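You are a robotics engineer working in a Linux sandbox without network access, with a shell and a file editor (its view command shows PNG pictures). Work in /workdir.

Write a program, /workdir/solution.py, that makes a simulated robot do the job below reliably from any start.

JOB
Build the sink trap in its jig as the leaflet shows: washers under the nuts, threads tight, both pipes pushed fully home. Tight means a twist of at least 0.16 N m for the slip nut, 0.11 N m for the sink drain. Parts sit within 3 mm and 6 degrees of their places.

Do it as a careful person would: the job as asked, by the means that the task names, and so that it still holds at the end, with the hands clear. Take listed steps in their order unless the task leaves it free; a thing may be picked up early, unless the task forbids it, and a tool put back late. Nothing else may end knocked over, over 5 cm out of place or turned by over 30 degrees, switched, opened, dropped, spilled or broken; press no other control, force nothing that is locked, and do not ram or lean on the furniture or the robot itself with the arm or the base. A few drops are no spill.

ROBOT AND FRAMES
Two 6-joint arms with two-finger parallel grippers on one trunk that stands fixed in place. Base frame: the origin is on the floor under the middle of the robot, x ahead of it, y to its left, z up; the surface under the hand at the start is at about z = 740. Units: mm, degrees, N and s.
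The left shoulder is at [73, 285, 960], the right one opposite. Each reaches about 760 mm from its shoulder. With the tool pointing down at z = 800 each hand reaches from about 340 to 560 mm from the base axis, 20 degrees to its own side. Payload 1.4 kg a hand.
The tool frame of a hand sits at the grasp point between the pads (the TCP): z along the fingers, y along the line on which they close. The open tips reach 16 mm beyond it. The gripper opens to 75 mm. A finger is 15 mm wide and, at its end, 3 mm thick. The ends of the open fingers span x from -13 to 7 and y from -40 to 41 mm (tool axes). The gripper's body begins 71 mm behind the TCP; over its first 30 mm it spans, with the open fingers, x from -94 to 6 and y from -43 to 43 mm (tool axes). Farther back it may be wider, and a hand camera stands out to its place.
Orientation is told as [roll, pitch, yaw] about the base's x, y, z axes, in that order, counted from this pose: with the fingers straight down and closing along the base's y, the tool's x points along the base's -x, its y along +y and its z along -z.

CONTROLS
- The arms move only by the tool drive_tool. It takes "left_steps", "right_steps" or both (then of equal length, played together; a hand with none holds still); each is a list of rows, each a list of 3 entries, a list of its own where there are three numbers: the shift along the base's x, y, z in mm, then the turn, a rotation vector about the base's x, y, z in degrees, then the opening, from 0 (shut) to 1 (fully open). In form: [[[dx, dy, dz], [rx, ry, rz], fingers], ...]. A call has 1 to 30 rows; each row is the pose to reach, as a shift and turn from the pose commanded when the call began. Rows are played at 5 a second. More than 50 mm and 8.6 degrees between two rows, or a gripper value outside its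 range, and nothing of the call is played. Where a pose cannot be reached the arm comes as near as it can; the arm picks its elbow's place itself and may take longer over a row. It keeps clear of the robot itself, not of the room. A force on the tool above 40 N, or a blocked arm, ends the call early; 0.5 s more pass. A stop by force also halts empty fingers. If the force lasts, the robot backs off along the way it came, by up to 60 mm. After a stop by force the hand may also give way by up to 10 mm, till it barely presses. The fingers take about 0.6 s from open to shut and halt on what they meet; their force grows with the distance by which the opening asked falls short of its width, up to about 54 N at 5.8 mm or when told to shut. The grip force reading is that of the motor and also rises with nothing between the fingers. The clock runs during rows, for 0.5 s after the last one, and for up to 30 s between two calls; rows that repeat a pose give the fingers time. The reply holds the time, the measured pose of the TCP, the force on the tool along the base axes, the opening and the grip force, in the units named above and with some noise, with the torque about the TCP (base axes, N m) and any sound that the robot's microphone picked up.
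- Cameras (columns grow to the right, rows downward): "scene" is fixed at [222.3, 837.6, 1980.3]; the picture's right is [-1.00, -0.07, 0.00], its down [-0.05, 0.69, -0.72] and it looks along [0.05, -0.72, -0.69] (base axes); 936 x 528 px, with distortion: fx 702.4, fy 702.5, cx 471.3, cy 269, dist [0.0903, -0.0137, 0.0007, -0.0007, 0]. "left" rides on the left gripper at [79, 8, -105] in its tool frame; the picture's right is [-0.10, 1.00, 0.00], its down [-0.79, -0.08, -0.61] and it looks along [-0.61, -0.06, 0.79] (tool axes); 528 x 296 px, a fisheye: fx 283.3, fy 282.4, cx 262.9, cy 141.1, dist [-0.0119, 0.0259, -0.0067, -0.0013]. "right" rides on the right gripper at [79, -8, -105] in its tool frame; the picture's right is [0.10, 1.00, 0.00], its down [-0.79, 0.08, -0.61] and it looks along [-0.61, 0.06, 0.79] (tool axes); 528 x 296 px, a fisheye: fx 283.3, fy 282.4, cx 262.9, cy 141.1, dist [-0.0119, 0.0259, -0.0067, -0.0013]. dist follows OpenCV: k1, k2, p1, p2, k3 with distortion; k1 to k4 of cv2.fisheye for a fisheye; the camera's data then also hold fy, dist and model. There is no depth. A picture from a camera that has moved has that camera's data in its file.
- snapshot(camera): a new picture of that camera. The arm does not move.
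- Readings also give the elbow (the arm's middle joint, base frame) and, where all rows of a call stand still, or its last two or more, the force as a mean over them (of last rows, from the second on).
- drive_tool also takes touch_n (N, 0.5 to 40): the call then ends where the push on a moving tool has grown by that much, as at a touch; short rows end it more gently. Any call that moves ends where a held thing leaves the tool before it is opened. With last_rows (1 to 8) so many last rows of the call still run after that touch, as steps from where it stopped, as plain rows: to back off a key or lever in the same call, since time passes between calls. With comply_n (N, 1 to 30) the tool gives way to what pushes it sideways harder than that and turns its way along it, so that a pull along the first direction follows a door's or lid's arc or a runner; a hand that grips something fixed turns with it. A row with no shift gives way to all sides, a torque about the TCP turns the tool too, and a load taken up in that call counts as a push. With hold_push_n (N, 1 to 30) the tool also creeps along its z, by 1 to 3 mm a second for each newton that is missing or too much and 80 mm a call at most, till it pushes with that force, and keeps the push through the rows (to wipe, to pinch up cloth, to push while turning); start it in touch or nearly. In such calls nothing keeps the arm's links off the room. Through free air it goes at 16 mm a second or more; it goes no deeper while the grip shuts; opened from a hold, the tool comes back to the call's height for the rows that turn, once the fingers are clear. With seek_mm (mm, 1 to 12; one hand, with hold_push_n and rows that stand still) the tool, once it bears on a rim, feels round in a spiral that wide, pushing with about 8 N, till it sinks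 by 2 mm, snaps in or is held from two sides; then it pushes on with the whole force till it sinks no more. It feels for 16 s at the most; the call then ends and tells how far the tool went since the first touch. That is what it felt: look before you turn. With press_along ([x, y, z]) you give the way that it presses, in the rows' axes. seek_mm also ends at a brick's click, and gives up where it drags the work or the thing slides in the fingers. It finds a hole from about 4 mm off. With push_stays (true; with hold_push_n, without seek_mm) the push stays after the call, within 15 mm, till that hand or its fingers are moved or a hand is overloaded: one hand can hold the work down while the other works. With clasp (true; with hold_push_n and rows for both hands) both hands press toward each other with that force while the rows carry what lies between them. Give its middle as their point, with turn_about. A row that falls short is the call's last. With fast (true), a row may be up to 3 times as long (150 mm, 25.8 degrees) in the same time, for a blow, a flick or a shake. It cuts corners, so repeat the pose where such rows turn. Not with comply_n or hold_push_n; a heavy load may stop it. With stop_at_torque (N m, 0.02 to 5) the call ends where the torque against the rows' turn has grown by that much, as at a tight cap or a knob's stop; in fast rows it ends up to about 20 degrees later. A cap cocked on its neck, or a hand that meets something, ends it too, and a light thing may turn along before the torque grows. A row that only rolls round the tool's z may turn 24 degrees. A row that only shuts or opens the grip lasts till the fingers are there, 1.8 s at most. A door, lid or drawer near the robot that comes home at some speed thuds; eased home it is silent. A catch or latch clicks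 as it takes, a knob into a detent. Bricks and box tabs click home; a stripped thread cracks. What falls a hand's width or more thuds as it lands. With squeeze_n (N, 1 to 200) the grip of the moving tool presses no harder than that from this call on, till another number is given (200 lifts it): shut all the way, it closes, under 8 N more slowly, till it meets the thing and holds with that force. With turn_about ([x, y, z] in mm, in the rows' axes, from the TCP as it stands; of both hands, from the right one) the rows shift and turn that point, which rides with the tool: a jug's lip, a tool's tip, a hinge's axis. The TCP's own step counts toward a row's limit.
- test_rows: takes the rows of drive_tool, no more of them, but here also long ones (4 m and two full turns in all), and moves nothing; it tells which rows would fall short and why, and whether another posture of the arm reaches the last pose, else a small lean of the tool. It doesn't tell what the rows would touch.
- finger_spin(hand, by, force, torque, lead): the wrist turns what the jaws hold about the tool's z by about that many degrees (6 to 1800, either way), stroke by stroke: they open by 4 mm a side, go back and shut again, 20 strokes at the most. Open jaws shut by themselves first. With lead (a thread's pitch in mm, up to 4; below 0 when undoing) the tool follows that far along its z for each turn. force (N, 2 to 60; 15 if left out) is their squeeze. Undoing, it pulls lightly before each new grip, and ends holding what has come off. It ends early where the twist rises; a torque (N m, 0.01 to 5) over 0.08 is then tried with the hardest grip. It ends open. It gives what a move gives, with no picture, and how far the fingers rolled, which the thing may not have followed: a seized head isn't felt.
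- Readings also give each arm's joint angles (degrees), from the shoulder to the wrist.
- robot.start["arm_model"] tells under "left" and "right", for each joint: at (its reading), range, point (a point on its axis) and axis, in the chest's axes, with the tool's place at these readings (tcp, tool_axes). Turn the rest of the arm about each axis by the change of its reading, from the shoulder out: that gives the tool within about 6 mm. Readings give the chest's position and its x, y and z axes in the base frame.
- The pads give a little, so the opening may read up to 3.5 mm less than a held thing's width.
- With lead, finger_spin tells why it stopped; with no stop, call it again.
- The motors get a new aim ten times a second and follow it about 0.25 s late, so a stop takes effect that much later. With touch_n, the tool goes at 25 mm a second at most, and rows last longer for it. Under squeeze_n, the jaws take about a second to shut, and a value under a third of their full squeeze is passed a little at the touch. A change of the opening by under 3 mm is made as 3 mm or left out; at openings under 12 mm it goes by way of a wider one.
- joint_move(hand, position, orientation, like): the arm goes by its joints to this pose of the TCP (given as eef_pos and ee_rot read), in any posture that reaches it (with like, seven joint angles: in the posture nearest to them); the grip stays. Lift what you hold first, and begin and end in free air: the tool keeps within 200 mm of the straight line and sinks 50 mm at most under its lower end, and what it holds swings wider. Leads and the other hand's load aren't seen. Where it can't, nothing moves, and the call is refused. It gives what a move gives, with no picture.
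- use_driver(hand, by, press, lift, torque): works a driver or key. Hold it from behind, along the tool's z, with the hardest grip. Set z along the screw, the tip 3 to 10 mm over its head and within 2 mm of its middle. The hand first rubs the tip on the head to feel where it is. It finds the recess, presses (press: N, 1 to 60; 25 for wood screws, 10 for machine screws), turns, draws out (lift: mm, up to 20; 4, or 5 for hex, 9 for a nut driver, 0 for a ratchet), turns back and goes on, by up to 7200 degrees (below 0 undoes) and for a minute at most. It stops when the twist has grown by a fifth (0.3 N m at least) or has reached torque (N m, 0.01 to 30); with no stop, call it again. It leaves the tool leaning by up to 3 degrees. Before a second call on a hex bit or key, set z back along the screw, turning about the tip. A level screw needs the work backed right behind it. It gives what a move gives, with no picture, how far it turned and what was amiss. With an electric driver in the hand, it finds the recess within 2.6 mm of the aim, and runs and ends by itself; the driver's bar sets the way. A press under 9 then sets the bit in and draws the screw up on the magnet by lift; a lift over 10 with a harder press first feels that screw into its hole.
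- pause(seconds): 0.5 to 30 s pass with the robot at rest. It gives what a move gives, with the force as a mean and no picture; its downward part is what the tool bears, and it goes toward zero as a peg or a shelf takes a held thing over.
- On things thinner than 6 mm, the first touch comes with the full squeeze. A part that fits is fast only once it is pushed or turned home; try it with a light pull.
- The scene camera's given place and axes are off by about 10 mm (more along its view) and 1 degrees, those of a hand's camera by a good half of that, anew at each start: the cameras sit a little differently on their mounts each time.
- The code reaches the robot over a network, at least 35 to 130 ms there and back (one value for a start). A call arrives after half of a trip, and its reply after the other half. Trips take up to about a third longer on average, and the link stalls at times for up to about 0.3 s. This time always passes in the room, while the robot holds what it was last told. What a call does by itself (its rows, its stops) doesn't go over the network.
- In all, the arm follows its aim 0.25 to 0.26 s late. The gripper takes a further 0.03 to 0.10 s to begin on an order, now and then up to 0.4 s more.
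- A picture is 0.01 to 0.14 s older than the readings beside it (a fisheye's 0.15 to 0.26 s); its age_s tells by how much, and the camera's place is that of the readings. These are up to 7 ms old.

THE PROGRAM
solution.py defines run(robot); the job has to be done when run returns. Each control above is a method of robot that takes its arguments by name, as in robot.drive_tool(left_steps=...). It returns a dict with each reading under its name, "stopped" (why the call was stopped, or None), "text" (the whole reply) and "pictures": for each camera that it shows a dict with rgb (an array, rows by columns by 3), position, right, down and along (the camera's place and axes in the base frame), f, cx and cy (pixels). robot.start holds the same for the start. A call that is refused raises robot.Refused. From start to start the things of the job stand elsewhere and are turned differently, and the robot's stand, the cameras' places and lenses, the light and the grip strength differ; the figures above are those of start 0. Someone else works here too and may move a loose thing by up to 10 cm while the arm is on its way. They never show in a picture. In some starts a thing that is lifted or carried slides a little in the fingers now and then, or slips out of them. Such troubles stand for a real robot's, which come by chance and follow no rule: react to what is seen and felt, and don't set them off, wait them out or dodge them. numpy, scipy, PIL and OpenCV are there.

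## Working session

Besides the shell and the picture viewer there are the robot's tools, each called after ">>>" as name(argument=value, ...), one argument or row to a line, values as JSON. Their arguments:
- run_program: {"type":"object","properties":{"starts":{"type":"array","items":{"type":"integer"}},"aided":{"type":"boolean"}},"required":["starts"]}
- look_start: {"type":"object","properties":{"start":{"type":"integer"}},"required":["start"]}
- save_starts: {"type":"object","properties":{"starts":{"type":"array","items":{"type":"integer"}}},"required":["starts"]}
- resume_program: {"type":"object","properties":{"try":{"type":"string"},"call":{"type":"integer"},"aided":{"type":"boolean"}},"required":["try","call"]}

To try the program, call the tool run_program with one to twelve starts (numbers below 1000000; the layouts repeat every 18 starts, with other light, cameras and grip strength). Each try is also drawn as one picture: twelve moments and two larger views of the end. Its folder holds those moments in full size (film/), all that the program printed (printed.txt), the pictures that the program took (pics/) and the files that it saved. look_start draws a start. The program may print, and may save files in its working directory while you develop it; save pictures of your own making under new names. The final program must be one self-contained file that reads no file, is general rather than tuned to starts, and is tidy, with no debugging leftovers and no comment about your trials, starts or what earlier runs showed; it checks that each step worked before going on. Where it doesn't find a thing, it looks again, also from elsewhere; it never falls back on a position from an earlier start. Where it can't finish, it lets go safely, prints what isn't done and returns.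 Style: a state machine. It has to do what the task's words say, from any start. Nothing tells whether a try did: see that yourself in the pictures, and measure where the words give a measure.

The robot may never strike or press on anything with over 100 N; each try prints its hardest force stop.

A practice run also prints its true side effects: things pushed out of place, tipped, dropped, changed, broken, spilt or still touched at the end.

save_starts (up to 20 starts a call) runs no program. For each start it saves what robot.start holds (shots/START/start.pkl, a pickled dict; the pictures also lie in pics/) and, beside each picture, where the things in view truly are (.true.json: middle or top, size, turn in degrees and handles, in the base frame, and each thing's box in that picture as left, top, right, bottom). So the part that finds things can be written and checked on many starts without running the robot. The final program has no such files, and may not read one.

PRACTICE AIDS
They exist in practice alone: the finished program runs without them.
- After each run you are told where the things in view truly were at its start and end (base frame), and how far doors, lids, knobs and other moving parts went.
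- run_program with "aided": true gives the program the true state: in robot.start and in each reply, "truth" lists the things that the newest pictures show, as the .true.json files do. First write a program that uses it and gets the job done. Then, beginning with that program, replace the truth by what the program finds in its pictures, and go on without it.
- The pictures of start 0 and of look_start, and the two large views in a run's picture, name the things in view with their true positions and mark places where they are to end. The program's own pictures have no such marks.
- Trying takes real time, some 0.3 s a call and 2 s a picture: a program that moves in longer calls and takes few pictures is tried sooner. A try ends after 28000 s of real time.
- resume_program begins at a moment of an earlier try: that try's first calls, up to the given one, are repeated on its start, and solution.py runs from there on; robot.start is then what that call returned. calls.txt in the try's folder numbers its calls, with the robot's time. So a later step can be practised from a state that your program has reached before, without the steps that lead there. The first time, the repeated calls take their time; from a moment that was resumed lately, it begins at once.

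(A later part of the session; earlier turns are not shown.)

```bash
cd /workdir; cat src/o_gauge.py src/p_handle.py
```

```text
# ---------------------------------------------------------------- watching a hand at work

LOOSE = np.array([4.0, 4.0, 1.0, 2.0, 2.0, 3.0])  # doubts about a pose: shift, then turn
DROPPED = np.array([1.5, 1.5, 2.5, 4.0, 4.0, 1.5])
HANDED = np.array([4.0, 4.0, 4.0, 2.0, 2.0, 2.0])
GRIPPED = np.array([1.5, 0.3, 1.5, 0.7, 3.0, 0.7])
SLID = np.array([5.0, 0.5, 5.0, 2.0, 10.0, 2.0])


class Gauge:
    """Follows, picture by picture, how a hand and the part in it stand toward a target.

    It corrects the arm's joint angles, the pose of the part in the hand, and those of the target and all it sits on.
    """
    DRIFT = np.array([0.2, 0.25, 0.25, 0.5, 0.5, 0.5])

    def __init__(self, bench, arm, target=None, doubt=None, in_hand=GRIPPED):
        self.bench, self.arm, self.target = bench, arm, target
        self.doubts = {arm.held: in_hand} if arm.held else {}
        while isinstance(target, Part):
            self.doubts[target] = doubt if target is self.target and doubt is not None else target.play
            target = target.base if target.fitted else None
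        self.first_doubt = np.diag(np.concatenate([self.DRIFT, *self.doubts.values()]) ** 2)
        self.doubt, self.support, self.in_view = self.first_doubt, {}, {}

    def watched(self):
        standing = [self.bench.jig] + [part for part in self.bench.parts if part.fitted]
        return list(dict.fromkeys((standing if self.target in standing else []) + list(self.doubts)))

    def pose_of(self, thing, nudges):
        """A thing's pose once the nudges are made; a held thing's is in the tool's frame."""
        T = nudges.get(thing, IDENTITY)
        if thing is self.arm.held:
            return T @ self.arm.hold
        if isinstance(thing, Part) and thing.fitted:
            return self.pose_of(thing.base, nudges) @ thing.local @ about(thing.pivot, T)
        return about(thing.middle, T) @ thing.pose

    def sees_trap(self):
        """Whether the last picture bore out as much of the trap as it should have shown, or else of the jig."""
        standing = [thing for thing in self.in_view if isinstance(thing, Part) and thing.fitted] or set(self.in_view) & {self.bench.jig}
        return sum(self.in_view[thing] * (self.support[thing] - 0.45) for thing in standing) >= 0

    def look(self, touched=False):
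        """Take a picture and learn from it. Returns the share of each thing's outline that it bears out."""
        arm, watched, bend = self.arm, self.watched(), self.bench.parts[0]
        for thing in self.doubts:
            thing.rein_in()
        picture = self.bench.look(arm)
        q = arm.true_joints(picture.q, picture.lead)
        screens = in_camera(picture, self.bench.screens(arm, *watched))

        def nudges_of(x):
            return dict(zip(self.doubts, map(nudge, x[6:].reshape(-1, 6))))

        def poses_of(x):
            into, nudges = inv(arm.links.tool(q + x[:6]) @ arm.seat), nudges_of(x)
            return [(inv(arm.seat) if thing is arm.held else into) @ self.pose_of(thing, nudges) for thing in watched]

        def outlines_at(x):
            placed = [(thing.shape, T) for thing, T in zip(watched, poses_of(x))]
            return [Outline(picture, *one, screens + [other for other in placed if other is not one]) for one in placed]

        def attempt(x, reaches, forgetting):
            prior = np.linalg.inv(self.doubt + forgetting * self.first_doubt)
            x, _ = fit(poses_of, outlines_at(x), prior, reaches, x)
            outlines = outlines_at(x)
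            x, information = fit(poses_of, outlines, prior, (2, 2), x)
            return {thing: outline.support(T) for thing, outline, T in zip(watched, outlines, poses_of(x))}, x, information, outlines

        def merit(support, x, information, outlines):
            weights = [np.sqrt(outline.count) * (1.0 if thing in self.doubts else 0.5) + 1e-6 for thing, outline in zip(watched, outlines)]
            return np.average(list(support.values()), weights=weights)

        starts = [np.zeros(len(self.doubt))]
        if touched and bend.done and bend in self.doubts:
            rolls = np.array([-ROLL, 0, ROLL]) - bend.deviation()[4]
            starts += [roll * np.eye(len(self.doubt))[-2] for roll in rolls if abs(roll) > 1.5]
        best = max((attempt(x, (4, 3), 0.6 if touched else 0.06) for x in starts), key=lambda found: merit(*found))
        for width in (1.0, 4.0, 2.0):
            weak = [thing for thing in (self.target, arm.held) if thing and best[0][thing] < 0.9 * max(self.support.get(thing, 1.0), 0.8)]
            if weak:
                outlines = [outline if thing in weak else None for thing, outline in zip(watched, outlines_at(best[1]))]
                found = attempt(sought(poses_of, outlines, width * self.first_doubt, best[1], self.bench.chance), (3,), width)
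                best = found if merit(*found) > merit(*best) + 0.03 else best
        self.support, x, information, outlines = best
        self.in_view = {thing: outline.count for thing, outline in zip(watched, outlines) if outline.count > 20}
        note('gauge', self, picture, outlines, poses_of(x), x)
        self.doubt, arm.drift = np.linalg.inv(information), arm.drift + x[:6]
        for thing, pose in reversed([(thing, self.pose_of(thing, nudges_of(x))) for thing in self.doubts]):
            if thing is arm.held:
                arm.hold = pose
            else:
                thing.pose = pose
        return self.support


# ---------------------------------------------------------------- taking, handing over and putting down

class Lost(Trouble):
    def __str__(self):
        return 'the %s is not where it should be' % getattr(self.args[0], 'name', self.args[0])


def checked(stopped, doing):
    if stopped:
        raise Trouble('the hand was stopped while %s' % doing)


def find_thread(bench, part):
    """Look at the tailpiece till it is clear which end is threaded, and make that its upper end."""
    pictures, votes = [], 0.0
    for _ in range(5):
        for picture in bench.look_at(part.middle, len(pictures) + 1, pictures):
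            pictures.append(picture)
            score, pose = bench.judge(part, part.pose, [picture])
            if score < 0.45:
                raise Lost(part)
            votes += thread_vote(picture, inv(picture.pose) @ pose, in_camera(picture, bench.screens(picture.arm, part)))
            note('log', 'thread', score, votes)
        if len(pictures) > 1 and abs(votes) > 1.5:
            break
    if abs(votes) < 0.8:
        raise Trouble('the thread of the %s cannot be made out' % part.name)
    if votes < 0:
        part.pose = part.pose @ about(part.shape.middle, rot_x(180))


def stand_off(bench, move):
    """Bring a hand, opened as planned, to where it begins to reach for a part."""
    arm = move.arm
    arm.grip(move.opening)
    bench.go(arm, arm.links.joints(move.backed(move.tool)))


def reach_in(bench, part, move, planned, doubt):
    """From the stand-off, put the open fingers round the part, watching it on the way."""
    arm = move.arm
    gauge = Gauge(bench, arm, part, doubt)
    aim = Aim(PAD, UP, across=1.6 * part.leeway, along=part.leeway, tilt=2.0, spin=2.0)

    def goal():
        return likeness(part, part.pose, planned) @ move.grip

    on_the_way = Aim(PAD, UP if move.from_above else move.tool[:3, 2], across=0.2 * (move.opening - move.width), along=4.0, tilt=3.0)
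    for back in (22.0, 8.0):
        checked(arm.glide(move.backed(goal(), back)), 'reaching for the ' + part.name)
        arm.settle(move.backed(goal(), back), on_the_way)
        if gauge.look()[part] < 0.35:
            raise Lost(part)
    arm.settle(goal(), aim)
    gauge.look()
    left = arm.settle(goal(), aim)
    note('reached', arm, left, difference(arm.tool(), goal()))


def close_on(part, move):
    """Shut the fingers on the part and note how it lies in them."""
    arm = move.arm
    hold = inv(arm.tool()) @ part.pose
    arm.grip(0.0, part.squeeze)
    note('closed', arm, move.width)
    if not max(move.width - 7, 1.5) < arm.opening < move.width + 4:
        raise Trouble('the fingers did not close on the ' + part.name)
    slip = as_nudge(likeness(part, hold, inv(move.grip)) @ move.grip) * [1, 0, 1, 0, 1, 0]
    arm.held, arm.hold, arm.width = part, nudge(slip) @ inv(move.grip), move.width


def is_empty(arm):
    return arm.opening < max(arm.width - 9, 1.5)


def sees_hold(bench, arm):
    """Whether the part is still in the hand; if it has slid there, this finds out how."""
    hold = arm.hold
    for doubt in () if is_empty(arm) else (GRIPPED, SLID, SLID, 2 * SLID):
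        if Gauge(bench, arm, in_hand=doubt).look()[arm.held] > 0.45:
            return True
        arm.hold = hold
    return False


def check_hold(bench, arm):
    if not sees_hold(bench, arm):
        raise Trouble('the %s has slipped' % arm.held.name)


def let_go(arm, opening):
    """Open the hand and draw it back."""
    part = arm.held
    arm.grip(opening)
    arm.held = None
    checked(arm.glide(drawn_back(arm.tool())), 'leaving the ' + part.name)


def pick(bench, part, move):
    arm, planned = move.arm, part.pose
    bench.park(arm.other)
    stand_off(bench, move)
    picture = bench.look(arm)
    score, pose = bench.judge(part, part.pose, [picture])
    note('spotted', part, score, pose, picture)
    if score < 0.45:
        raise Lost(part)
    part.pose = pose
    reach_in(bench, part, move, planned, LOOSE)
    close_on(part, move)
    checked(arm.glide(shift(LIFT * UP) @ arm.tool()), 'lifting the ' + part.name)
    check_hold(bench, arm)


def hand_over(bench, part, move):
    taker, giver = move.arm, move.arm.other
    bench.park(taker)
    bench.go(giver, giver.links.joints(move.tool))
    check_hold(bench, giver)
    part.pose = planned = giver.tool() @ giver.hold
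    stand_off(bench, move._replace(tool=planned @ move.grip))
    Gauge(bench, taker, part, HANDED).look()
    reach_in(bench, part, move, planned, HANDED)
    close_on(part, move)
    let_go(giver, min(giver.width + 20, FULL_OPENING))
    check_hold(bench, taker)
    bench.park(giver)


def put(bench, part, move):
    arm, rest = move.arm, move.tool @ inv(move.grip)
    bench.park(arm.other)
    bench.go(arm, arm.links.joints(shift(LIFT * UP) @ move.tool))
    check_hold(bench, arm)
    goal = likeness(part, rest, arm.tool() @ arm.hold) @ inv(arm.hold)
    checked(arm.glide(shift(4 * UP) @ goal), 'putting down the ' + part.name)
    arm.settle(shift(4 * UP) @ goal, Aim(PAD, across=3))
    checked(arm.glide(shift(-1.5 * UP) @ goal, pace=4), 'putting down the ' + part.name)
    part.pose = rest
    let_go(arm, move.opening)


def retreat(bench, arm):
    """Get a hand out of a tight spot: upward if it holds something, else opened and backward."""
    if arm.held is None and arm.fingers == 0 and arm.opening > 3:
        arm.grip(arm.opening + 13)
    if gaps(arm_balls(arm, arm.joints(), tool_balls(arm)), bench.obstacles(arm) + [CLUTTER] * (arm.held is None)) < 15:
        goals = [shift(way * UP) @ arm.tool() if arm.held else drawn_back(arm.tool(), way) for way in (40.0, 25.0, 10.0)]
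        for goal in [goal for goal in goals if joint_margin(arm.links.joints(goal)) > 0][:1]:
            arm.glide(goal)


def set_down(bench, arm):
    """Lay what the hand holds on a free spot of the table, however it lies in the fingers."""
    part, balls, options = arm.held, tool_balls(arm, min(arm.opening + 16, FULL_OPENING)), []
    for spot in bench.free_spots(part, True):
        turns = outward(heading(spot - arm.links.base), bench.chance.uniform(-10, 50, 200), bench.chance.uniform(-115, 115, 200))
        low = np.min(moved_balls(turns, balls) @ [0, 0, 1, -1.0], -1)
        middles = apply(turns, [apply(arm.hold, part.shape.middle)])[:, 0]
        tools = shift(np.column_stack([spot[:2] - middles[:, :2], TABLE_Z + 8 - low])) @ turns
        costs = middles[:, 2] - low + sum(0.1 * posture_cost(arm.links.joints(shift(up * UP) @ tools)) for up in (0, 60))
        costs[gaps(arm_balls(arm, arm.links.joints(tools), balls), bench.obstacles(arm, as_parked=True)) < 7] = np.inf
        options.append((costs.min(), tools[np.argmin(costs)]))
    cost, tool = min(options, key=lambda option: option[0], default=(np.inf, None))
    if np.isinf(cost):
        raise Trouble('there is nowhere to put the %s down' % part.name)
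    bench.park(arm.other)
    bench.go(arm, arm.links.joints(shift(60 * UP) @ tool))
    arm.glide(tool, pace=6)
    part.lose(apply(arm.tool() @ arm.hold, part.shape.middle))
    let_go(arm, arm.opening + 16)
```

```bash
cd /workdir; cat src/n_route.py src/k_parts.py
```

```text
# ---------------------------------------------------------------- how a part gets from where it is to where it goes

BACK_OFF, LIFT = 45.0, 30.0


class Move(collections.namedtuple('Move', 'kind arm tool grip width opening from_above', defaults=(None,) * 5)):
    def backed(self, tool, distance=BACK_OFF):
        """The pose of the empty hand on its way to or from the part."""
        return shift(np.multiply.outer(distance, UP)) @ tool if self.from_above else drawn_back(tool, distance)


def posture_cost(q, least=5.0):
    """How awkward joint angles are; infinite within `least` degrees of a limit."""
    margin = joint_margin(q)
    cost = (2 * np.maximum(15 - margin, 0) + 0.6 * np.maximum(80 - q[..., 2], 0) + 1.2 * np.maximum(62 - q[..., 2], 0)
            + 0.2 * np.abs(q[..., 4] - 90) + 0.04 * np.abs(q[..., 5]))
    return np.where(margin > least, cost, np.inf)


def drawn_back(tool, distance=BACK_OFF):
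    return tool @ shift(np.multiply.outer(distance, -UP))


class Route:
    """Plans the picks, hand-overs and rests on the table that bring one part home, or out of the way.

    slack is by how many mm and degrees it may fall short of the usual clearances.
    """
    PICK, PASS, PUT, DOUBT = 30.0, 110.0, 70.0, 12.0

    def __init__(self, bench, part, aside=False, ignoring=(), supposing=(), slack=0.0):
        self.bench, self.part, self.aside, self.slack = bench, part, aside, slack
        self.things = bench.things(part, *ignoring) + [TRUNK, *supposing]
        self.grips, self.widths, self.costs = part.grips, part.widths, part.grip_costs
        self.holder = bench.holder(part)
        if self.holder:
            self.grips = np.concatenate([self.grips, [inv(self.holder.hold)]])
            self.widths, self.costs = np.append(self.widths, self.holder.width), np.append(self.costs, 0.0)
        self.rests = self.resting_places() + [part.pose]
        self.goal = part.goal()
        self.homing = {arm: self.homing_costs(arm) for arm in bench.arms}

    def plan(self):
        start = (self.holder, len(self.grips) - 1) if self.holder else (None, -1)
        return cheapest_route(start, self.moves, lambda state: state == 'home' or (self.aside and state[0] is None and state[1] >= 0), 900)

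    def resting_places(self):
        part, places = self.part, []
        for spot in self.bench.free_spots(part, self.aside):
            for tilt in part.tilts[:1] if part.is_round else part.tilts:
                yaws = range(0, 360, 45) if tilt % 180 else [0]
                places += [shift(spot) @ rot_z(yaw) @ part.resting(tilt) for yaw in yaws]
        return places

    def is_held(self, arm, g):
        """Whether this is the grip that the arm has now, which is judged more mildly."""
        return self.holder is arm and g == len(self.grips) - 1

    # -- what is in reach

    def reach_costs(self, arm, pose, away, g=slice(None), turned=IDENTITY):
        """Costs, by grip and spin, of holding the part at a pose, moving it by `away` and drawing the hand back."""
        tools = pose @ self.part.spins @ self.grips[g][..., None, :, :]
        least = 2.0 if self.is_held(arm, g) else 5.0 - self.slack
        cost = posture_cost(arm.links.joints(tools), least)
        usable = np.isfinite(cost)
        further = [shift(away) @ tools[usable], drawn_back(tools[usable])]
        if turned is not IDENTITY:
            further.append(pose @ turned @ inv(pose) @ tools[usable])
        cost[usable] = (cost[usable] + sum(posture_cost(arm.links.joints(T), least) for T in further)) / (1 + len(further))
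        return tools, cost

    def homing_cost(self, arm, g=slice(None)):
        """As reach_costs, for the part's place; grips are dearer the less the camera sees of the joint."""
        part = self.part
        tools, cost = self.reach_costs(arm, self.goal, -part.run * self.goal[:3, :3] @ part.way, g, part.turned)
        seen = apply(inv(self.grips[g] @ arm.seat), [part.in_sight])[..., 0, :]
        off = np.degrees(np.arctan2(np.abs(seen[..., :2]), seen[..., 2:]))
        unseen = 3 * np.maximum(off - [30, 20], 0) + 25 * np.maximum(off - [45, 28.5], 0)
        aslant = np.degrees(np.arccos(np.clip(np.abs(self.grips[g][..., :3, 2] @ part.way), 0, 1)))
        return tools, cost + (unseen.sum(-1) + 0.4 * np.maximum(aslant - 25, 0) + self.costs[g])[..., None]

    def homing_costs(self, arm):
        costs = self.homing_cost(arm)[1].min(1)
        if self.holder is arm:
            costs[-1] = self.homing_cost(arm, len(costs) - 1)[1].min()
        return costs + (np.inf if self.aside else 0.0)

    def estimate(self, arm):
        """For each grip, a guess of the cost still to come."""
        best = min(costs.min() for costs in self.homing.values())
        return np.full(len(self.grips), self.PUT) if self.aside else np.minimum(self.homing[arm], best + self.PASS + 25)

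    # -- what has room

    def room_for(self, move, pose, away, least):
        """Test a grip on the part at a pose. Returns a cost and the move with the best way to come or go, or None."""
        arm, tool, width = move.arm, move.tool, move.width
        things = self.things + self.bench.parked_arm(arm.other)
        carried = arm.links.joints(shift(np.outer([0, 0.3, 0.6, 1], away)) @ tool)
        if gaps(arm_balls(arm, carried, hand_balls(arm.side, width + 3)), things).min() < least:
            return None
        if gaps(arm_balls(arm, carried[-1], load_balls(self.part, inv(tool) @ pose)), things) < 1.0:
            return None
        things, options = things + [Thing('itself', self.part.shape, pose=pose)], []
        for from_above in (False, True)[:2 if move.kind == 'pick' else 1]:
            empty = arm.links.joints(move._replace(from_above=from_above).backed(tool, np.linspace(0, BACK_OFF, 7)))
            for play in (22, 14, 8) if joint_margin(empty).min() > 1 else ():
                opening = min(width + play, FULL_OPENING)
                balls = arm_balls(arm, empty, hand_balls(arm.side, opening))
                gap = gaps(balls, things)
                bulk = gaps(balls[:, balls[0, :, 3] > 7], things).min() if gap.min() > least and gap[-1] > 8 else -np.inf
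                if bulk > 4 - 2 * self.slack:
                    cost = 4 * max(5 - gap.min(), 0) + 3 * max(12 - bulk, 0) + 0.5 * (22 - play) + 15 * from_above
                    options.append((cost, move._replace(opening=opening, from_above=from_above)))
            if any(cost < 25 for cost, _ in options):
                break
        return min(options, key=lambda option: option[0], default=None)

    def test(self, kind, arm, g, pose):
        away = LIFT * UP if kind != 'place' else -self.part.run * pose[:3, :3] @ self.part.way
        tools, costs = self.homing_cost(arm, g) if kind == 'place' else self.reach_costs(arm, pose, away, g)
        least_cost, costs = costs.min(), costs + self.bench.distaste(arm, arm.links.joints(tools))
        results, least = [], -2.5 if self.is_held(arm, g) else 0.7 - self.slack
        for s in np.argsort(costs)[:18:1 if self.part.is_round and kind == 'pick' else 3]:
            move = Move(kind, arm, tools[s], inv(pose) @ tools[s] if kind == 'pick' else self.grips[g], self.widths[g])
            room = self.room_for(move, pose, away, least) if np.isfinite(costs[s]) else None
            if room:
                results.append((costs[s] - least_cost + room[0] - self.DOUBT, room[1]))
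                if room[0] < 15 or len(results) > 3:
                    break
        return min(results, key=lambda result: result[0], default=None)

    def test_pass(self, giver, g, h):
        """Find where the giver, with grip g, can hold out the part for the other hand to take with grip h."""
        taker, options = giver.other, []
        openings = [min(self.widths[k] + 20, FULL_OPENING) for k in (g, h)]
        for spin in self.part.spins[::3]:
            across = inv(self.grips[g]) @ spin @ self.grips[h]
            backs = np.linspace(0, BACK_OFF, 4)
            apart = min(ball_gap(moved_balls(drawn_back(across, backs), hand_balls(taker.side, openings[1])), hand_balls(giver.side, self.widths[g])),
                        ball_gap(moved_balls(drawn_back(IDENTITY, backs), hand_balls(giver.side, openings[0])),
                                 moved_balls(across, hand_balls(taker.side, self.widths[h]))))
            if apart > 5:
                tools, costs = self.bench.meeting_places(giver)
                costs = costs + posture_cost(taker.links.joints(tools @ across), 8) + 3 * max(14 - apart, 0)
                options += [(costs[i], tools[i], across, spin) for i in np.argsort(costs)[:10] if np.isfinite(costs[i])]
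        for cost, tool, across, spin in sorted(options, key=lambda option: option[0])[:14]:
            giving, taking = giver.links.joints(drawn_back(tool, backs)), taker.links.joints(drawn_back(tool @ across, backs))
            if min(joint_margin(giving).min(), joint_margin(taking).min()) < 5:
                continue
            load = load_balls(self.part, inv(self.grips[g]))
            first, second = arm_balls(giver, giving, hand_balls(giver.side, 75)), arm_balls(taker, taking, hand_balls(taker.side, 75))
            bulky = first[0, :, 3] > 20
            if (min(gaps(balls, self.things).min() for balls in (first, second, moved_balls(tool, load))) > 30
                    and min(ball_gap(first[:, bulky], second[0]), ball_gap(second[:, bulky], first[0])) > 20):
                return cost - 25 - self.DOUBT, Move('pass', taker, tool, spin @ self.grips[h], self.widths[h], openings[1])
        return None

    def moves(self, state):
        arm, k = state
        if arm is None:
            for arm in self.bench.arms:
                costs, rest = self.reach_costs(arm, self.rests[k], LIFT * UP)[1].min(1) + self.costs, self.estimate(arm)
                for g in np.flatnonzero(np.isfinite(costs[:len(self.part.grips)])):
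                    yield self.PICK + costs[g] + self.DOUBT, rest[g], (arm, g), functools.partial(self.test, 'pick', arm, g, self.rests[k])
            return
        if np.isfinite(self.homing[arm][k]):
            yield self.homing[arm][k] + self.DOUBT, 0.0, 'home', functools.partial(self.test, 'place', arm, k, self.goal)
        if self.part.passable and not self.aside:
            rest = self.estimate(arm.other)[:len(self.part.grips)]
            for h in np.argsort(rest + self.bench.chance.uniform(0, 30, len(rest)))[:150]:
                if np.isinf(self.homing[arm.other][h]) or self.can_place(arm.other, h):
                    yield self.PASS + 25 + self.costs[h] + self.DOUBT, rest[h], (arm.other, h), functools.partial(self.test_pass, arm, k, h)
        rest = 0.0 if self.aside else self.PICK + min(self.estimate(arm).min(), self.estimate(arm.other).min()) + 25
        costs = self.reach_costs(arm, np.array(self.rests[:-1])[:, None], LIFT * UP, k)[1].min(1) if len(self.rests) > 1 else []
        for r in np.flatnonzero(np.isfinite(costs)):
            yield self.PUT + costs[r] + self.DOUBT, rest, (None, r), functools.partial(self.test, 'put', arm, k, self.rests[r])

    @functools.lru_cache(maxsize=None)
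    def can_place(self, arm, g):
        return self.test('place', arm, g, self.goal) is not None


def find_route(bench, part, aside=False, ignoring=()):
    return next(filter(None, (Route(bench, part, aside, ignoring, slack=slack).plan() for slack in (0.0, 2.5, 4.5))), None)


def will_be_barred(bench, part):
    """Whether the trap, as it will stand when the part's turn comes, would keep both hands from it."""
    earlier = bench.parts[:bench.parts.index(part)]
    trap = [Thing(other.name, other.shape, pose=shift(beside) @ other.goal()) for other in earlier
            for beside in np.outer((-8, 8), bench.jig.pose[:3, 0] + bench.jig.pose[:3, 1])]
    return bool(earlier) and not Route(bench, part, True, earlier, trap).plan()


# ---------------------------------------------------------------- the parts, how they can be held and where they go

CORNER, TIP, HEEL, PAD = (4.0, 0, 12.5), (1.5, 0, 10.5), (-2.5, 0, 11.0), (-1.0, 0, 6.0)  # points of the finger pads, in the tool's frame
BEYOND = (4.0, 0, 19.0)  # for a grip that falls short of the middle, good enough to fetch a part that lies far out
SINK_MOUTH, WALL_MOUTH = np.array([-40.0, 0, 130.0]), np.array([40.0, 0, 110.0])  # in the bend's frame
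SOCKET_DEPTH = 28.0
ROLL = 4.5  # degrees by which the bend can roll in the jig, either way
CRADLED, DROPPED_IN, SCREWED_ON, PUSHED_IN, SLID_ON = range(5)


class Part(Thing):
    """A part of the trap. It is gripped across its round stretches: (frame with z along the axis, width, pad point, cost)."""

    def __init__(self, name, shape, colour, weight, tilts, stretches, is_round=True, squeeze=200.0, passable=True):
        self.weight, self.squeeze, self.passable = weight, squeeze, passable
        self.fitted = self.fast = self.done = False
        self.last_seen, self.seal, self.twists = None, None, []
        super().__init__(name, shape, colour, tilts, is_round)
        self.leeway = 1.6 if passable else 0.8
        self.spins = rot_z(np.arange(0.0, 360.0, 10.0 if is_round else 360.0))
        leans = np.arange(-180.0, 180.0, 7.5 if is_round else 15.0)
        turns = outward(*[a.ravel() for a in np.meshgrid([0.0] if is_round else np.arange(0.0, 360.0, 15.0), leans)])
        grips = np.vstack([frame @ turns @ shift(-np.array(pad)) for frame, width, pad, cost in stretches])
        widths, costs = np.repeat([(width, cost) for frame, width, pad, cost in stretches], len(turns), 0).T
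        free = np.zeros(len(grips), bool)
        for width, side in itertools.product(set(widths), (-1, 1)):
            balls = moved_balls(grips[widths == width], hand_balls(side, width + 4))
            free[widths == width] = ((shape.distance(balls[..., :3]) - balls[..., 3]).min(1) > 0.8) & (free[widths == width] | (side < 0))
        self.grips, self.widths, self.grip_costs = grips[free], widths[free], costs[free]

    def goes(self, how, base, place, way=(0, 0, -1), entry=10.0, mouth=(0, 0, 0), sight=12.0, turned=IDENTITY,
             play=(0.2, 0.2, 0.8, 0.4, 0.4, 0.5), pivot=0.0):
        """It belongs at `place` in the frame of `base`, and goes in for `entry` mm along `way`, in its own frame.

        mouth is its point that is steered, and the camera has to see `sight` mm beyond that. The hand that fits it must
        also be able to hold it `turned`.
        Once fitted it may still shift, and turn about a pivot at this height, by about `play`.
        """
        self.base, self.place, self.way, self.entry, self.run = base, place, np.array(way, float), entry, entry + 14.0
        self.how, self.mouth, self.turned, self.play, self.pivot = how, np.array(mouth, float), turned, np.array(play), pivot * UP
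        self.in_sight = self.mouth + sight * self.way
        return self

    @property
    def pose(self):
        """A fitted part goes along with its base."""
        return self.base.pose @ self.local if self.fitted else self.local

    @pose.setter
    def pose(self, T):
        self.local = inv(self.base.pose) @ T if self.fitted else T

    def mark(self, fitted, pose):
        self.fitted = fitted
        self.pose = pose

    def lose(self, point):
        self.mark(False, None)
        self.done = False
        self.last_seen = np.array([point[0], point[1], TABLE_Z + 20])

    def make_fast(self):
        """It has been pushed or screwed home, so all but its spin is known."""
        self.local, self.fast, self.play = spun(self.place, self.local), True, self.play * [0.3, 0.3, 0.3, 0.3, 0.3, 1]

    def deviation(self):
        """The nudge, about its pivot, by which it differs from its place."""
        return as_nudge(shift(-self.pivot) @ inv(likeness(self, self.place, self.local)) @ self.local @ shift(self.pivot))

    def rein_in(self):
        """What sits in the jig or is fast cannot stray far, so draw its supposed pose back toward its place."""
        if self.fast or (self.done and self.how == CRADLED):
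            limits = np.array([0.4, 0.4, 0.6, 0.7, 0.7, 180] if self.fast else [0.8, 0.8, 0.8, 2.0, ROLL + 0.7, 1.0])
            self.local = likeness(self, self.place, self.local) @ about(self.pivot, nudge(np.clip(self.deviation(), -limits, limits)))

    def misfit(self):
        """How far it is from its place: along its way in, across that, and in degrees."""
        miss, turns = np.split(self.deviation(), 2)
        return miss @ self.way, norm(np.cross(miss, self.way)), norm(turns)

    def could_be_there(self):
        """Whether a part that has been put into the trap can have come to rest as it is supposed to."""
        along, across, angle = self.misfit()
        if self.how in (CRADLED, SLID_ON):
            return across < 3.5 or self.how == CRADLED
        return along < 3.5 and (across < 8 and angle < 35 if self.how == DROPPED_IN else across < 3.5 and angle < 12)

    def goal(self):
        """Its pose in the finished trap."""
        return (self.base.goal() if isinstance(self.base, Part) and not self.base.fitted else self.base.pose) @ self.place


def likeness(part, pose, like):
    """A part's pose; a round part's is spun to be like another."""
    return spun(pose, like) if part.is_round else pose


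def make_parts(jig):
    """The parts in the leaflet's order."""
    def at(z, x=0.0):
        return shift(x, 0, z)

    bend = Part('trap bend', BEND, WHITE, 0.8, (87, -87), is_round=False,
                stretches=[(at(117, -40), 43, PAD, 0), (at(97, 40), 43, PAD, 0), (at(80, -40), 35, PAD, 0), (at(66, 40), 35, PAD, 5)])
    bend.goes(CRADLED, jig, at(11.7), entry=60, mouth=(0, 0, 75), sight=60, play=(0.5, 0.5, 0.3, 1.0, 1.8, 0.6), pivot=57.5)
    washers = [Part('slip washer', WASHER, BLUE, 0.0, (0,), [(at(7.5), 38, CORNER, 0)], squeeze=5.0, passable=False)
               .goes(DROPPED_IN, bend, shift(mouth - 3 * UP), entry=3) for mouth in (SINK_MOUTH, WALL_MOUTH)]
    from_afar = [(at(13.5) @ rot_y(lean), 50, BEYOND, 200) for lean in (-2.5, 0, 2.5)]
    nuts = [Part('slip nut', NUT, WHITE, 0.1, (0, 180, 90), [(at(11), 51, TIP, 0), *from_afar])
            .goes(SCREWED_ON, bend, shift(mouth - 11 * UP), entry=17, turned=rot_z(-50)) for mouth in (SINK_MOUTH, WALL_MOUTH)]
    tailpiece = Part('tailpiece', TAILPIECE, CHROME, 0.6, (90, 79, 0), [(at(z), 32, PAD, 0) for z in (12, 30, 55, 72)] + [(at(35), 32, TIP, 40)])
    tailpiece.goes(PUSHED_IN, bend, shift(SINK_MOUTH - SOCKET_DEPTH * UP), entry=SOCKET_DEPTH + 9, turned=at(40) @ rot_y(-10),
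                   play=(0.2, 0.2, 0.5, 0.7, 0.7, 0.5), pivot=20)
    arm = Part('wall arm', WALL_ARM, WHITE, 0.5, (-90, 90), is_round=False,
               stretches=[(at(47), 32, TIP, 0)] + [(at(75, x) @ rot_y(90), 32, PAD, 0.1 * x) for x in (45, 85, 125)])
    arm.goes(PUSHED_IN, bend, shift(WALL_MOUTH - SOCKET_DEPTH * UP), entry=SOCKET_DEPTH + 9, turned=at(40) @ rot_y(10),
             play=(0.2, 0.2, 0.5, 0.7, 0.7, 1.5), pivot=20)
    flange = Part('wall flange', FLANGE, CHROME, 0.3, (0, 180), [(at(6.3), 58, CORNER, 10), (at(3.5), 58, PAD, 0)])
    flange.goes(SLID_ON, arm, at(75, 128) @ rot_y(-90), way=(0, 0, 1), entry=43, mouth=(0, 0, 16), play=(0.4, 0.4, 2.5, 1.5, 1.5, 0.5))
    by_wall = [(shift(0, side * r, z), 2 * (16 - r), pad, 6 * (pad is TIP)) for side in (-1, 1) for r, z, pad in ((11.8, 11.3, TIP), (12.5, 9.3, CORNER))]
    gasket = Part('gasket', GASKET, RED, 0.0, (0, 180), by_wall, squeeze=5.0, passable=False)
    gasket.goes(DROPPED_IN, tailpiece, at(85 - 7.3), entry=7.3)
    drain = Part('sink drain', DRAIN, CHROME, 0.6, (0, 180, 76), [(at(38), 58, PAD, 0), (at(38), 58, HEEL, 40), (at(14), 40, PAD, 20)])
    drain.goes(SCREWED_ON, tailpiece, at(74), entry=13.5, turned=rot_z(-50))
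    strainer = Part('strainer', STRAINER, CHROME, 0.2, (0, 35, 69), [(at(27), 12.6, TIP, 0)], passable=False)
    strainer.goes(DROPPED_IN, drain, at(39 - 12), entry=12)
    nuts[0].seal, nuts[1].seal, drain.seal = *washers, gasket
    return [bend, *washers, *nuts, tailpiece, arm, flange, gasket, drain, strainer]
```

```bash
cd /workdir; cat src/m_bench.py
```

```text
# ---------------------------------------------------------------- the bench: what stands where, and getting about

BALL_POINTS = np.vstack([np.eye(3), -np.eye(3)])
PARKED = HOME + [-30.0, 0, 0, 0, 0, 0]
CLUTTER = Thing('whatever may lie on the table', Shape([Box((-2000, -2000, 0), (2000, 2000, 65))], (0, 0, 0), 3000), pose=shift(0, 0, TABLE_Z))


class Bench:
    def __init__(self, robot):
        self.arms = []
        self.arms += [Arm(robot, 'left', self.arms), Arm(robot, 'right', self.arms)]
        self.chance = np.random.default_rng(0)
        self.jig = Thing('jig', JIG, BROWN, is_round=False)
        self.leaflet = Thing('leaflet', LEAFLET)
        self.board = Thing('peg board', BOARD, WOOD, is_round=False)
        self.pegs = Thing('pegs', PEGS)
        self.parts = make_parts(self.jig)
        self.bare_spots = np.zeros((0, 3))
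        self.sightings, self.pictures, self.shunned = [], [], []

    def things(self, *without):
        """All that stands on the table at a known place."""
        without += tuple(arm.held for arm in self.arms)
        return [thing for thing in [self.jig, self.leaflet, self.board, self.pegs] + self.parts
                if thing.pose is not None and thing not in without]

    def part(self, shape):
        return next(part for part in self.parts if part.shape is shape)

    def holder(self, part):
        return next((arm for arm in self.arms if arm.held is part), None)

    def loose_parts(self):
        return [part for part in self.parts if part in self.things() and not part.fitted]

    def due(self):
        """The first part of the leaflet that is not done."""
        return next((part for part in self.parts if not part.done), None)

    def is_on_site(self, part):
        """Whether a loose part lies where the trap is to stand, or right beside that."""
        site = apply(self.jig.pose, plane_grid(np.arange(-78, 79, 6.0), np.arange(-32, 53, 6.0), 25).reshape(-1, 3))
        return part.distance(site).min() < 30

    def neighbours(self, part):
        """The other loose parts near a part or near the jig, the nearest first."""
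        apart = {other: min(norm(other.middle - part.middle) - part.shape.radius, norm(other.middle - self.jig.middle) - 80)
                 for other in self.loose_parts() if other is not part}
        return sorted((other for other in apart if apart[other] < other.shape.radius + 70), key=apart.get)

    def obstacles(self, arm, *without, as_parked=False):
        """What an arm has to keep clear of; as_parked takes the other arm to be out of the way if its hand is empty."""
        other = arm.other
        if as_parked and other.held is None:
            return self.things(*without) + [TRUNK] + self.parked_arm(other)
        return self.things(*without) + [TRUNK] + ball_things(arm_balls(other, other.joints(), tool_balls(other)))

    @functools.lru_cache(maxsize=None)
    def parked_arm(self, arm):
        return ball_things(arm_balls(arm, PARKED, hand_balls(arm.side, FULL_OPENING)))

    @functools.lru_cache(maxsize=None)
    def meeting_places(self, arm, count=30000):
        """Poses of the tool, between the two arms, in which it could hold out a part, with their costs."""
        tools = shift(self.chance.uniform([260, -170, 880], [520, 170, 1130], (count, 3)))
        tools[:, :3, :3] = Rotation.from_quat(self.chance.normal(size=(count, 4))).as_matrix()
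        costs = posture_cost(arm.links.joints(tools), 10)
        usable = np.flatnonzero(costs < 28)[:2500]
        return tools[usable], costs[usable]

    def free_spots(self, part, aside, count=8):
        """Places on the bare table, spread out and near the robot, where a part could be put down."""
        spots, others = self.bare_spots, self.things(part)
        room = np.min([other.distance(spots + 8 * UP) - (70 if other is self.jig else 35) for other in others + [TRUNK]], 0)
        ranges = np.array([np.linalg.norm((spots - arm.links.base)[:, :2], axis=1) for arm in self.arms])
        costs = np.where(room > part.shape.radius, np.abs(ranges - 420).min(0) + (0.2 if aside else 1) * ranges.max(0), np.inf)
        chosen = []
        while len(chosen) < count and np.isfinite(costs).any():
            chosen.append(spots[np.argmin(costs)])
            costs[np.linalg.norm(spots - chosen[-1], axis=1) < 75] = np.inf
        return chosen

    def room(self, arm, q, as_parked=False):
        return gaps(arm_balls(arm, q, tool_balls(arm)), self.obstacles(arm, as_parked=as_parked) + [CLUTTER])

    def distaste(self, arm, Q):
        """A cost for postures like those in which this arm has just had trouble."""
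        return sum(50 * np.exp(-np.linalg.norm(Q - q, axis=-1) / 20) for hand, q in self.shunned if hand is arm)

    # -- moving

    def go(self, arm, q):
        """Take an arm through free air to true joint angles."""
        arm.drift = np.zeros(6)
        for clutter, room, slope in (([CLUTTER], 30, 0.2), ([CLUTTER], ROOMY, 0.12), ([], ROOMY, 0.1), ([], 18, 0.04), ([], 15, 0.0)):
            path = find_path(arm, arm.joints(), q, tool_balls(arm), self.obstacles(arm) + clutter, room, slope, self.chance)
            if path is not None:
                break
        else:
            raise Trouble('there is no free way for the %s arm' % arm.name)
        note('path', arm, path, room, slope)
        for via in path:
            self.get_in_step(arm)
            before = arm.q
            if arm.follow(arm.eased(arm.q, arm.readings_for(via)), rest=int(via is path[-1])):
                raise Trouble('the %s arm was stopped on its way' % arm.name)
        arm.learn_lag(np.abs(arm.q - before) > 3)
        self.get_in_step(arm)

    def get_in_step(self, arm):
        if not arm.in_step and gaps(arm_balls(arm, arm.joints(), tool_balls(arm)), self.obstacles(arm)) > 12:
            arm.jump(arm.q)

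    def park(self, arm):
        if arm.held is None and travel(arm.joints(), PARKED) > 60:
            self.go(arm, PARKED)

    # -- looking

    def look(self, arm):
        picture = arm.look()
        self.label(picture)
        return picture

    def screens(self, arm, *without):
        """What may hide things from an arm's camera."""
        other, camera = arm.other, (arm.tool() @ arm.seat)[:3, 3]
        hand = moved_balls(other.tool(), hand_balls(other.side, other.opening)) + [0, 0, 0, 3.0]
        things = self.things(self.leaflet, self.pegs, *without) + [ball_thing(hand)]
        return [thing for thing in things if norm(thing.middle - camera) < thing.shape.radius + 260]

    def label(self, picture):
        """Class a picture's pixels by colour, leaving out the white of the leaflet, the jig's labels and the robot."""
        picture.hues = colours(picture)
        picture.kind = picture.hues.copy()
        into, other = inv(picture.pose), picture.arm.other
        for thing, faces in ((self.jig, JIG_LABELS), (self.leaflet, [LEAFLET_FACE])):
            for face in faces if thing.pose is not None else ():
                picture.paint(picture.kind, apply(into @ thing.pose, face), UNKNOWN)
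        balls = moved_balls(into, arm_balls(other, other.true_joints(picture.other_q), hand_balls(other.side, FULL_OPENING)))
        for ball in balls[balls[:, 2] > 2 * balls[:, 3]]:
            radius = 1.15 * picture.focal[0] * ball[3] / norm(ball[:3])
            cv2.circle(picture.kind, np.round(picture.project(ball[:3])).astype(int), int(radius) + 2, UNKNOWN, -1)

    def recalibrate(self):
        self.jig.pose = calibrate(self.arms, self.sightings, self.jig.pose)
        for picture in self.pictures:
            picture.place()

    def best_view(self, arm, Q, costs, target):
        """The cheapest of the viewpoints that has room and a free line of sight, with its cost."""
        for batch in np.array_split(np.argsort(costs), len(costs) // 40 + 1):
            for i in batch[self.room(arm, Q[batch], True) > ROOMY + 8] if len(batch) else ():
                eye = (arm.links.tool(Q[i]) @ arm.seat)[:3, 3]
                sight = np.linspace(target + 35 * unit(eye - target), eye, 40)
                if all(thing.distance(sight).min() > 9 for thing in self.things() if norm(thing.middle - target) > 30):
                    return costs[i], arm, Q[i]
        return np.inf, arm, None

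    def aim_at(self, target, seen=(), near=170.0, square_to=(0, 0, 0)):
        """Bring a camera close to a point, away from the camera places `seen`. Returns its arm, or None."""
        options = []
        for arm in self.arms:
            Q, ranges = viewpoints(arm, target, near, near + 280, 8, self.chance)
            sides = unit((arm.links.tool(Q) @ arm.seat)[:, :3, 3] - target)
            costs = ranges + 0.1 * travel(arm.q, Q) + 150 * np.maximum(0.6 - sides[:, 2], 0) + 300 * np.abs(sides @ square_to)
            for eye in seen:
                costs += 500 * np.maximum(0.55 - np.linalg.norm(sides - unit(eye - target), axis=1), 0)
            options.append(self.best_view(arm, Q, costs, target) if arm.held is None else (np.inf, arm, None))
        _, arm, q = min(options, key=lambda option: option[0])
        if q is None:
            return None
        self.park(arm.other)
        self.go(arm, q)
        return arm

    def look_at(self, target, times, known=(), near=170.0):
        """Take close pictures of a point, from other sides than the known ones, till there are so many."""
        taken = []
        for _ in range(times - len(known)):
            arm = self.aim_at(target, [picture.pose[:3, 3] for picture in [*known, *taken]], near)
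            if arm:
                taken.append(self.look(arm))
        return taken

    def sweep(self, look, offset=0.0):
        """Swing each arm over the table, high up. Returns the pictures taken on the way."""
        pictures = []
        for arm in self.arms:
            self.park(arm.other)
            for k, azimuth in enumerate(np.arange(-40 if arm.side < 0 else -100, 61, 20) + offset):
                q = np.array([azimuth, -16, 112, 62, 90, 0.0] if k % 2 else [azimuth, 0, 103, 84, 90, 0.0])
                if self.room(arm, q) > ROOMY + 5:
                    self.go(arm, q)
                    pictures.append(look(arm))
        return pictures

    # -- the jig and the arms' calibration

    def find_jig(self):
        for arm in self.arms:
            if seat_camera(arm, [p for p in self.pictures if p.arm is arm]) < 0.7:
                raise Trouble('the %s camera does not show its own fingers' % arm.name)
        for picture in self.pictures:
            picture.place()
        found = [(*search_jig(picture), picture) for picture in self.pictures]
        support, sighting, picture = max(found, key=lambda one: one[0])
        if support < 0.62:
            raise Trouble('the jig was not found')
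        self.jig.pose = picture.pose @ sighting.T
        self.sightings = [sighting for support, sighting, picture in found
                          if support > 0.62 and norm((picture.pose @ sighting.T - self.jig.pose)[:3, 3]) < 90]
        self.recalibrate()
        for picture in self.pictures:
            self.label(picture)
        self.leaflet.pose = find_leaflet(self.calibrated_pictures(), self.jig.pose)

    def calibrated_pictures(self):
        return [p for p in self.pictures if any(sighting.arm is p.arm for sighting in self.sightings)]

    def study_jig(self, arm, count=7):
        """Look at the jig in postures that differ as much as they can, to learn how the arm stands."""
        self.park(arm.other)
        target = self.jig.middle
        Q, ranges = viewpoints(arm, target, 230, 640, 14, self.chance, 8000)
        for _ in range(count if len(Q) else 0):
            used = [sighting.q for sighting in self.sightings if sighting.arm is arm] + [arm.q]
            q = self.best_view(arm, Q, 0.25 * ranges - cdist(Q * [1.5, 1.5, 1.5, 1, 1, 1], np.multiply(used, [1.5, 1.5, 1.5, 1, 1, 1])).min(1), target)[2]
            if q is None:
                break
            self.go(arm, q)
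            picture = self.look(arm)
            self.pictures.append(picture)
            T = inv(picture.pose) @ self.jig.pose
            outline = Outline(picture, JIG, T, spacing=5)
            guesses = [(U, ((8, 6, 4), (3, 2))) for U in slid(outline, T, 40 if len(used) < 4 else 15, 2)] if outline.count > 30 else []
            support, sighting = sight_jig(picture, guesses)
            if support < 0.62:
                support, sighting = search_jig(picture)
            if support > 0.62:
                self.sightings.append(sighting)
                self.jig.pose = calibrate(self.arms, self.sightings, self.jig.pose)

    # -- the parts

    def find_board(self, pictures):
        """Find the peg board, whose pegs face the same way as the jig's labels."""
        self.identify([self.board], pictures)
        if self.board.pose is not None:
            self.pegs.pose = self.board.pose @ rot_z(0 if self.board.pose[:3, 0] @ self.jig.pose[:3, 0] > 0 else 180)

    def note_bare_table(self, pictures):
        view = TopView(pictures, TABLE, self.jig.pose, 0, 150)
        bare = cv2.erode((view.map > 0).astype(np.uint8), np.ones((31, 31), np.uint8), borderValue=0) > 0
        self.bare_spots = view.points[::7, ::7][bare[::7, ::7]]

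    def level_for(self, thing, point):
        """The height over the table at which a thing would rest at this point: on a peg, the board or the jig's plate."""
        bases = [(self.pegs, 22.0)] * (thing.colour in (BLUE, RED)) + [(self.board, 14.0), (self.jig, 10.1)]
        for base, height in bases:
            if base in self.things(thing) and base.distance(np.array([[point[0], point[1], TABLE_Z + height - 3]]))[0] < 0:
                return height
        return 0.0

    def top_view(self, pictures, colour):
        view = TopView(pictures, colour, self.jig.pose, 20 if colour in (BLUE, RED) else 15, 330)
        for thing in self.things(self.jig, self.board, self.pegs):
            view.erase(thing, 8)
        return view

    def judge(self, thing, guess, pictures, reach=20.0, least=0.25, thorough=True):
        """Fit a loose thing from a guess. Its score suffers if it would hover, or sink into something."""
        others = self.things(self.leaflet, thing)
        score, pose = locate(thing, guess, pictures, [other for other in others if other is not self.pegs], reach, least,
                             self.chance if thorough else None)
        skin = apply(pose, thing.shape.surface(3.0))
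        gap = gaps(np.hstack([skin, 0 * skin[:, :1]]), others)
        return score - 0.015 * max(abs(gap) - 5, 0), pose

    def grounded(self, thing, pose):
        """A fitted pose set right in tilt and height, as far as the thing evidently lies flat on something."""
        middle, up = apply(pose, thing.shape.middle), pose[2, :3]
        for peg in apply(self.pegs.pose, PEG_TOPS) if thing.colour in (BLUE, RED) and self.pegs.pose is not None else ():
            if norm((peg - middle)[:2]) < 16:
                return shift(peg)
        for tilt in thing.tilts:
            normal = rot_x(tilt)[2, :3]
            if thing.is_round:
                normal = apply(rot_z(heading(up) - heading(normal)), normal)
            if angle_between(up, normal) < 6:
                pose = about(middle, swing(pose[:3, :3] @ normal, UP)) @ pose
                break
        skin = apply(pose, thing.shape.surface(1.5))
        lowest = skin[skin[:, 2] < skin[:, 2].min() + 0.7].mean(0)
        drop = skin[:, 2].min() - TABLE_Z - self.level_for(thing, lowest)
        return shift(0, 0, -drop * (abs(drop) < 10)) @ pose

    def polish(self, thing, score, pose, pictures):
        """Try to better a weak fit by starting again from poses near it."""
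        for k in range(30):
            if score > 0.75:
                break
            jolt = nudge(self.chance.normal(size=6) * [4, 4, 3, 12, 12, 15] * self.chance.uniform(0.3, 1.3) * (k > 0))
            guess = about(apply(pose, thing.shape.middle), jolt) @ pose
            score, pose = max((score, pose), self.judge(thing, guess, pictures, 12.0, thorough=k % 8 == 0), key=lambda fitted: fitted[0])
        return score, pose

    def identify(self, wanted, pictures):
        """Set the poses of those wanted things that the pictures show."""
        views, found = {colour: self.top_view(pictures, colour) for colour in {thing.colour for thing in wanted}}, []
        for kind in {thing.shape: thing for thing in wanted}.values():
            for tilt in kind.tilts:
                for guess in views[kind.colour].places_for(kind, tilt, 2 if kind.shape.radius > 60 else 3 + len(wanted)):
                    guess = shift(0, 0, self.level_for(kind, apply(guess, kind.shape.middle))) @ guess
                    score, pose = self.judge(kind, guess, pictures, thorough=False)
                    found.append((score - 0.04 * (tilt != kind.tilts[0]), pose, kind.shape))

        def is_vacant(pose, shape):
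            return all(np.mean(part.distance(apply(pose, shape.surface(8.0))) < 6) < 0.25 for part in self.parts if part in self.things())

        tried = []
        for score, pose, shape in sorted(found, key=lambda one: -one[0]):
            thing = next((thing for thing in wanted if thing.shape is shape and thing.pose is None), None)
            if thing and score > 0.25 and tried.count(shape) < 4 and is_vacant(pose, shape):
                tried.append(shape)
                if shape.radius < 60:
                    score, pose = self.polish(thing, score, pose, pictures)
                if score > (0.52 if shape.radius < 60 else 0.45):
                    thing.pose = self.grounded(thing, pose)

    def look_closer(self, pictures, times):
        """Take close pictures of whatever the pictures show that is not accounted for. Returns them."""
        view, taken = self.top_view(pictures, NEUTRAL), []
        disc = stencil(plane_grid(*[np.arange(-17, 18)] * 2, 0).reshape(-1, 3)[:, :2] * 0.9, view.CELL, 12)
        spots = [T[:3, 3] + 18 * UP for score, T in view.best_places(lambda yaw: disc, [0], 12, 42) if score > 0.22]
        for spot in sorted(spots, key=lambda spot: -spot[1]):
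            near = [p for p in taken if norm(p.pose[:3, 3] - spot) < 260 and p.shows(p.pixels(spot + 25 * BALL_POINTS)).all()]
            taken += self.look_at(spot, times, near)
        return self.without_trap(taken)

    def without_trap(self, pictures):
        """Blank out the white and chrome of what has been built so far."""
        skins = [apply(part.pose, part.shape.surface(8.0)) for part in self.parts if part.fitted]
        for picture in pictures if skins else ():
            covered, points = np.zeros_like(picture.kind), apply(inv(picture.pose), np.vstack(skins))
            for point in points[points[:, 2] > 30]:
                cv2.circle(covered, np.round(picture.project(point)).astype(int), int(9 * picture.focal[0] / norm(point)) + 2, 1, -1)
            picture.kind[(covered > 0) & (picture.kind == NEUTRAL)] = UNKNOWN
        return pictures

    def forget_moved(self, pictures):
        """Forget the places of loose things that the pictures show to have gone."""
        for thing in self.things(self.jig, self.leaflet, self.pegs, *[part for part in self.parts if part.fitted]):
            view = TopView(pictures, thing.colour, self.jig.pose, thing.middle[2] - TABLE_Z, 330)
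            near = np.linalg.norm(view.points - thing.middle, axis=-1) < thing.shape.radius
            under = view.map[near][thing.distance(view.points[near]) < (0 if thing is self.board else 4)]
            note('log', 'still there', thing.name, np.mean(under > -0.3))
            if thing is self.board and np.mean(under > -0.3) < 0.7:
                self.board.pose = self.pegs.pose = None
            elif thing is not self.board and np.mean(under > -0.3) < 0.15:
                thing.lose(thing.middle)

    def take_stock(self, pictures):
        """Find all the things whose places are not known, beginning with these pictures."""
        self.forget_moved(self.without_trap(pictures))
        if self.board.pose is None:
            self.find_board(pictures)
        self.identify([part for part in self.missing() if part.shape.radius > 60 or part.colour in (BLUE, RED)], pictures)
        pictures = pictures + self.look_closer(pictures, 2)
        self.identify(self.missing(), pictures)
        self.note_bare_table(pictures)

    def missing(self):
        return [part for part in self.parts if part.pose is None]
```

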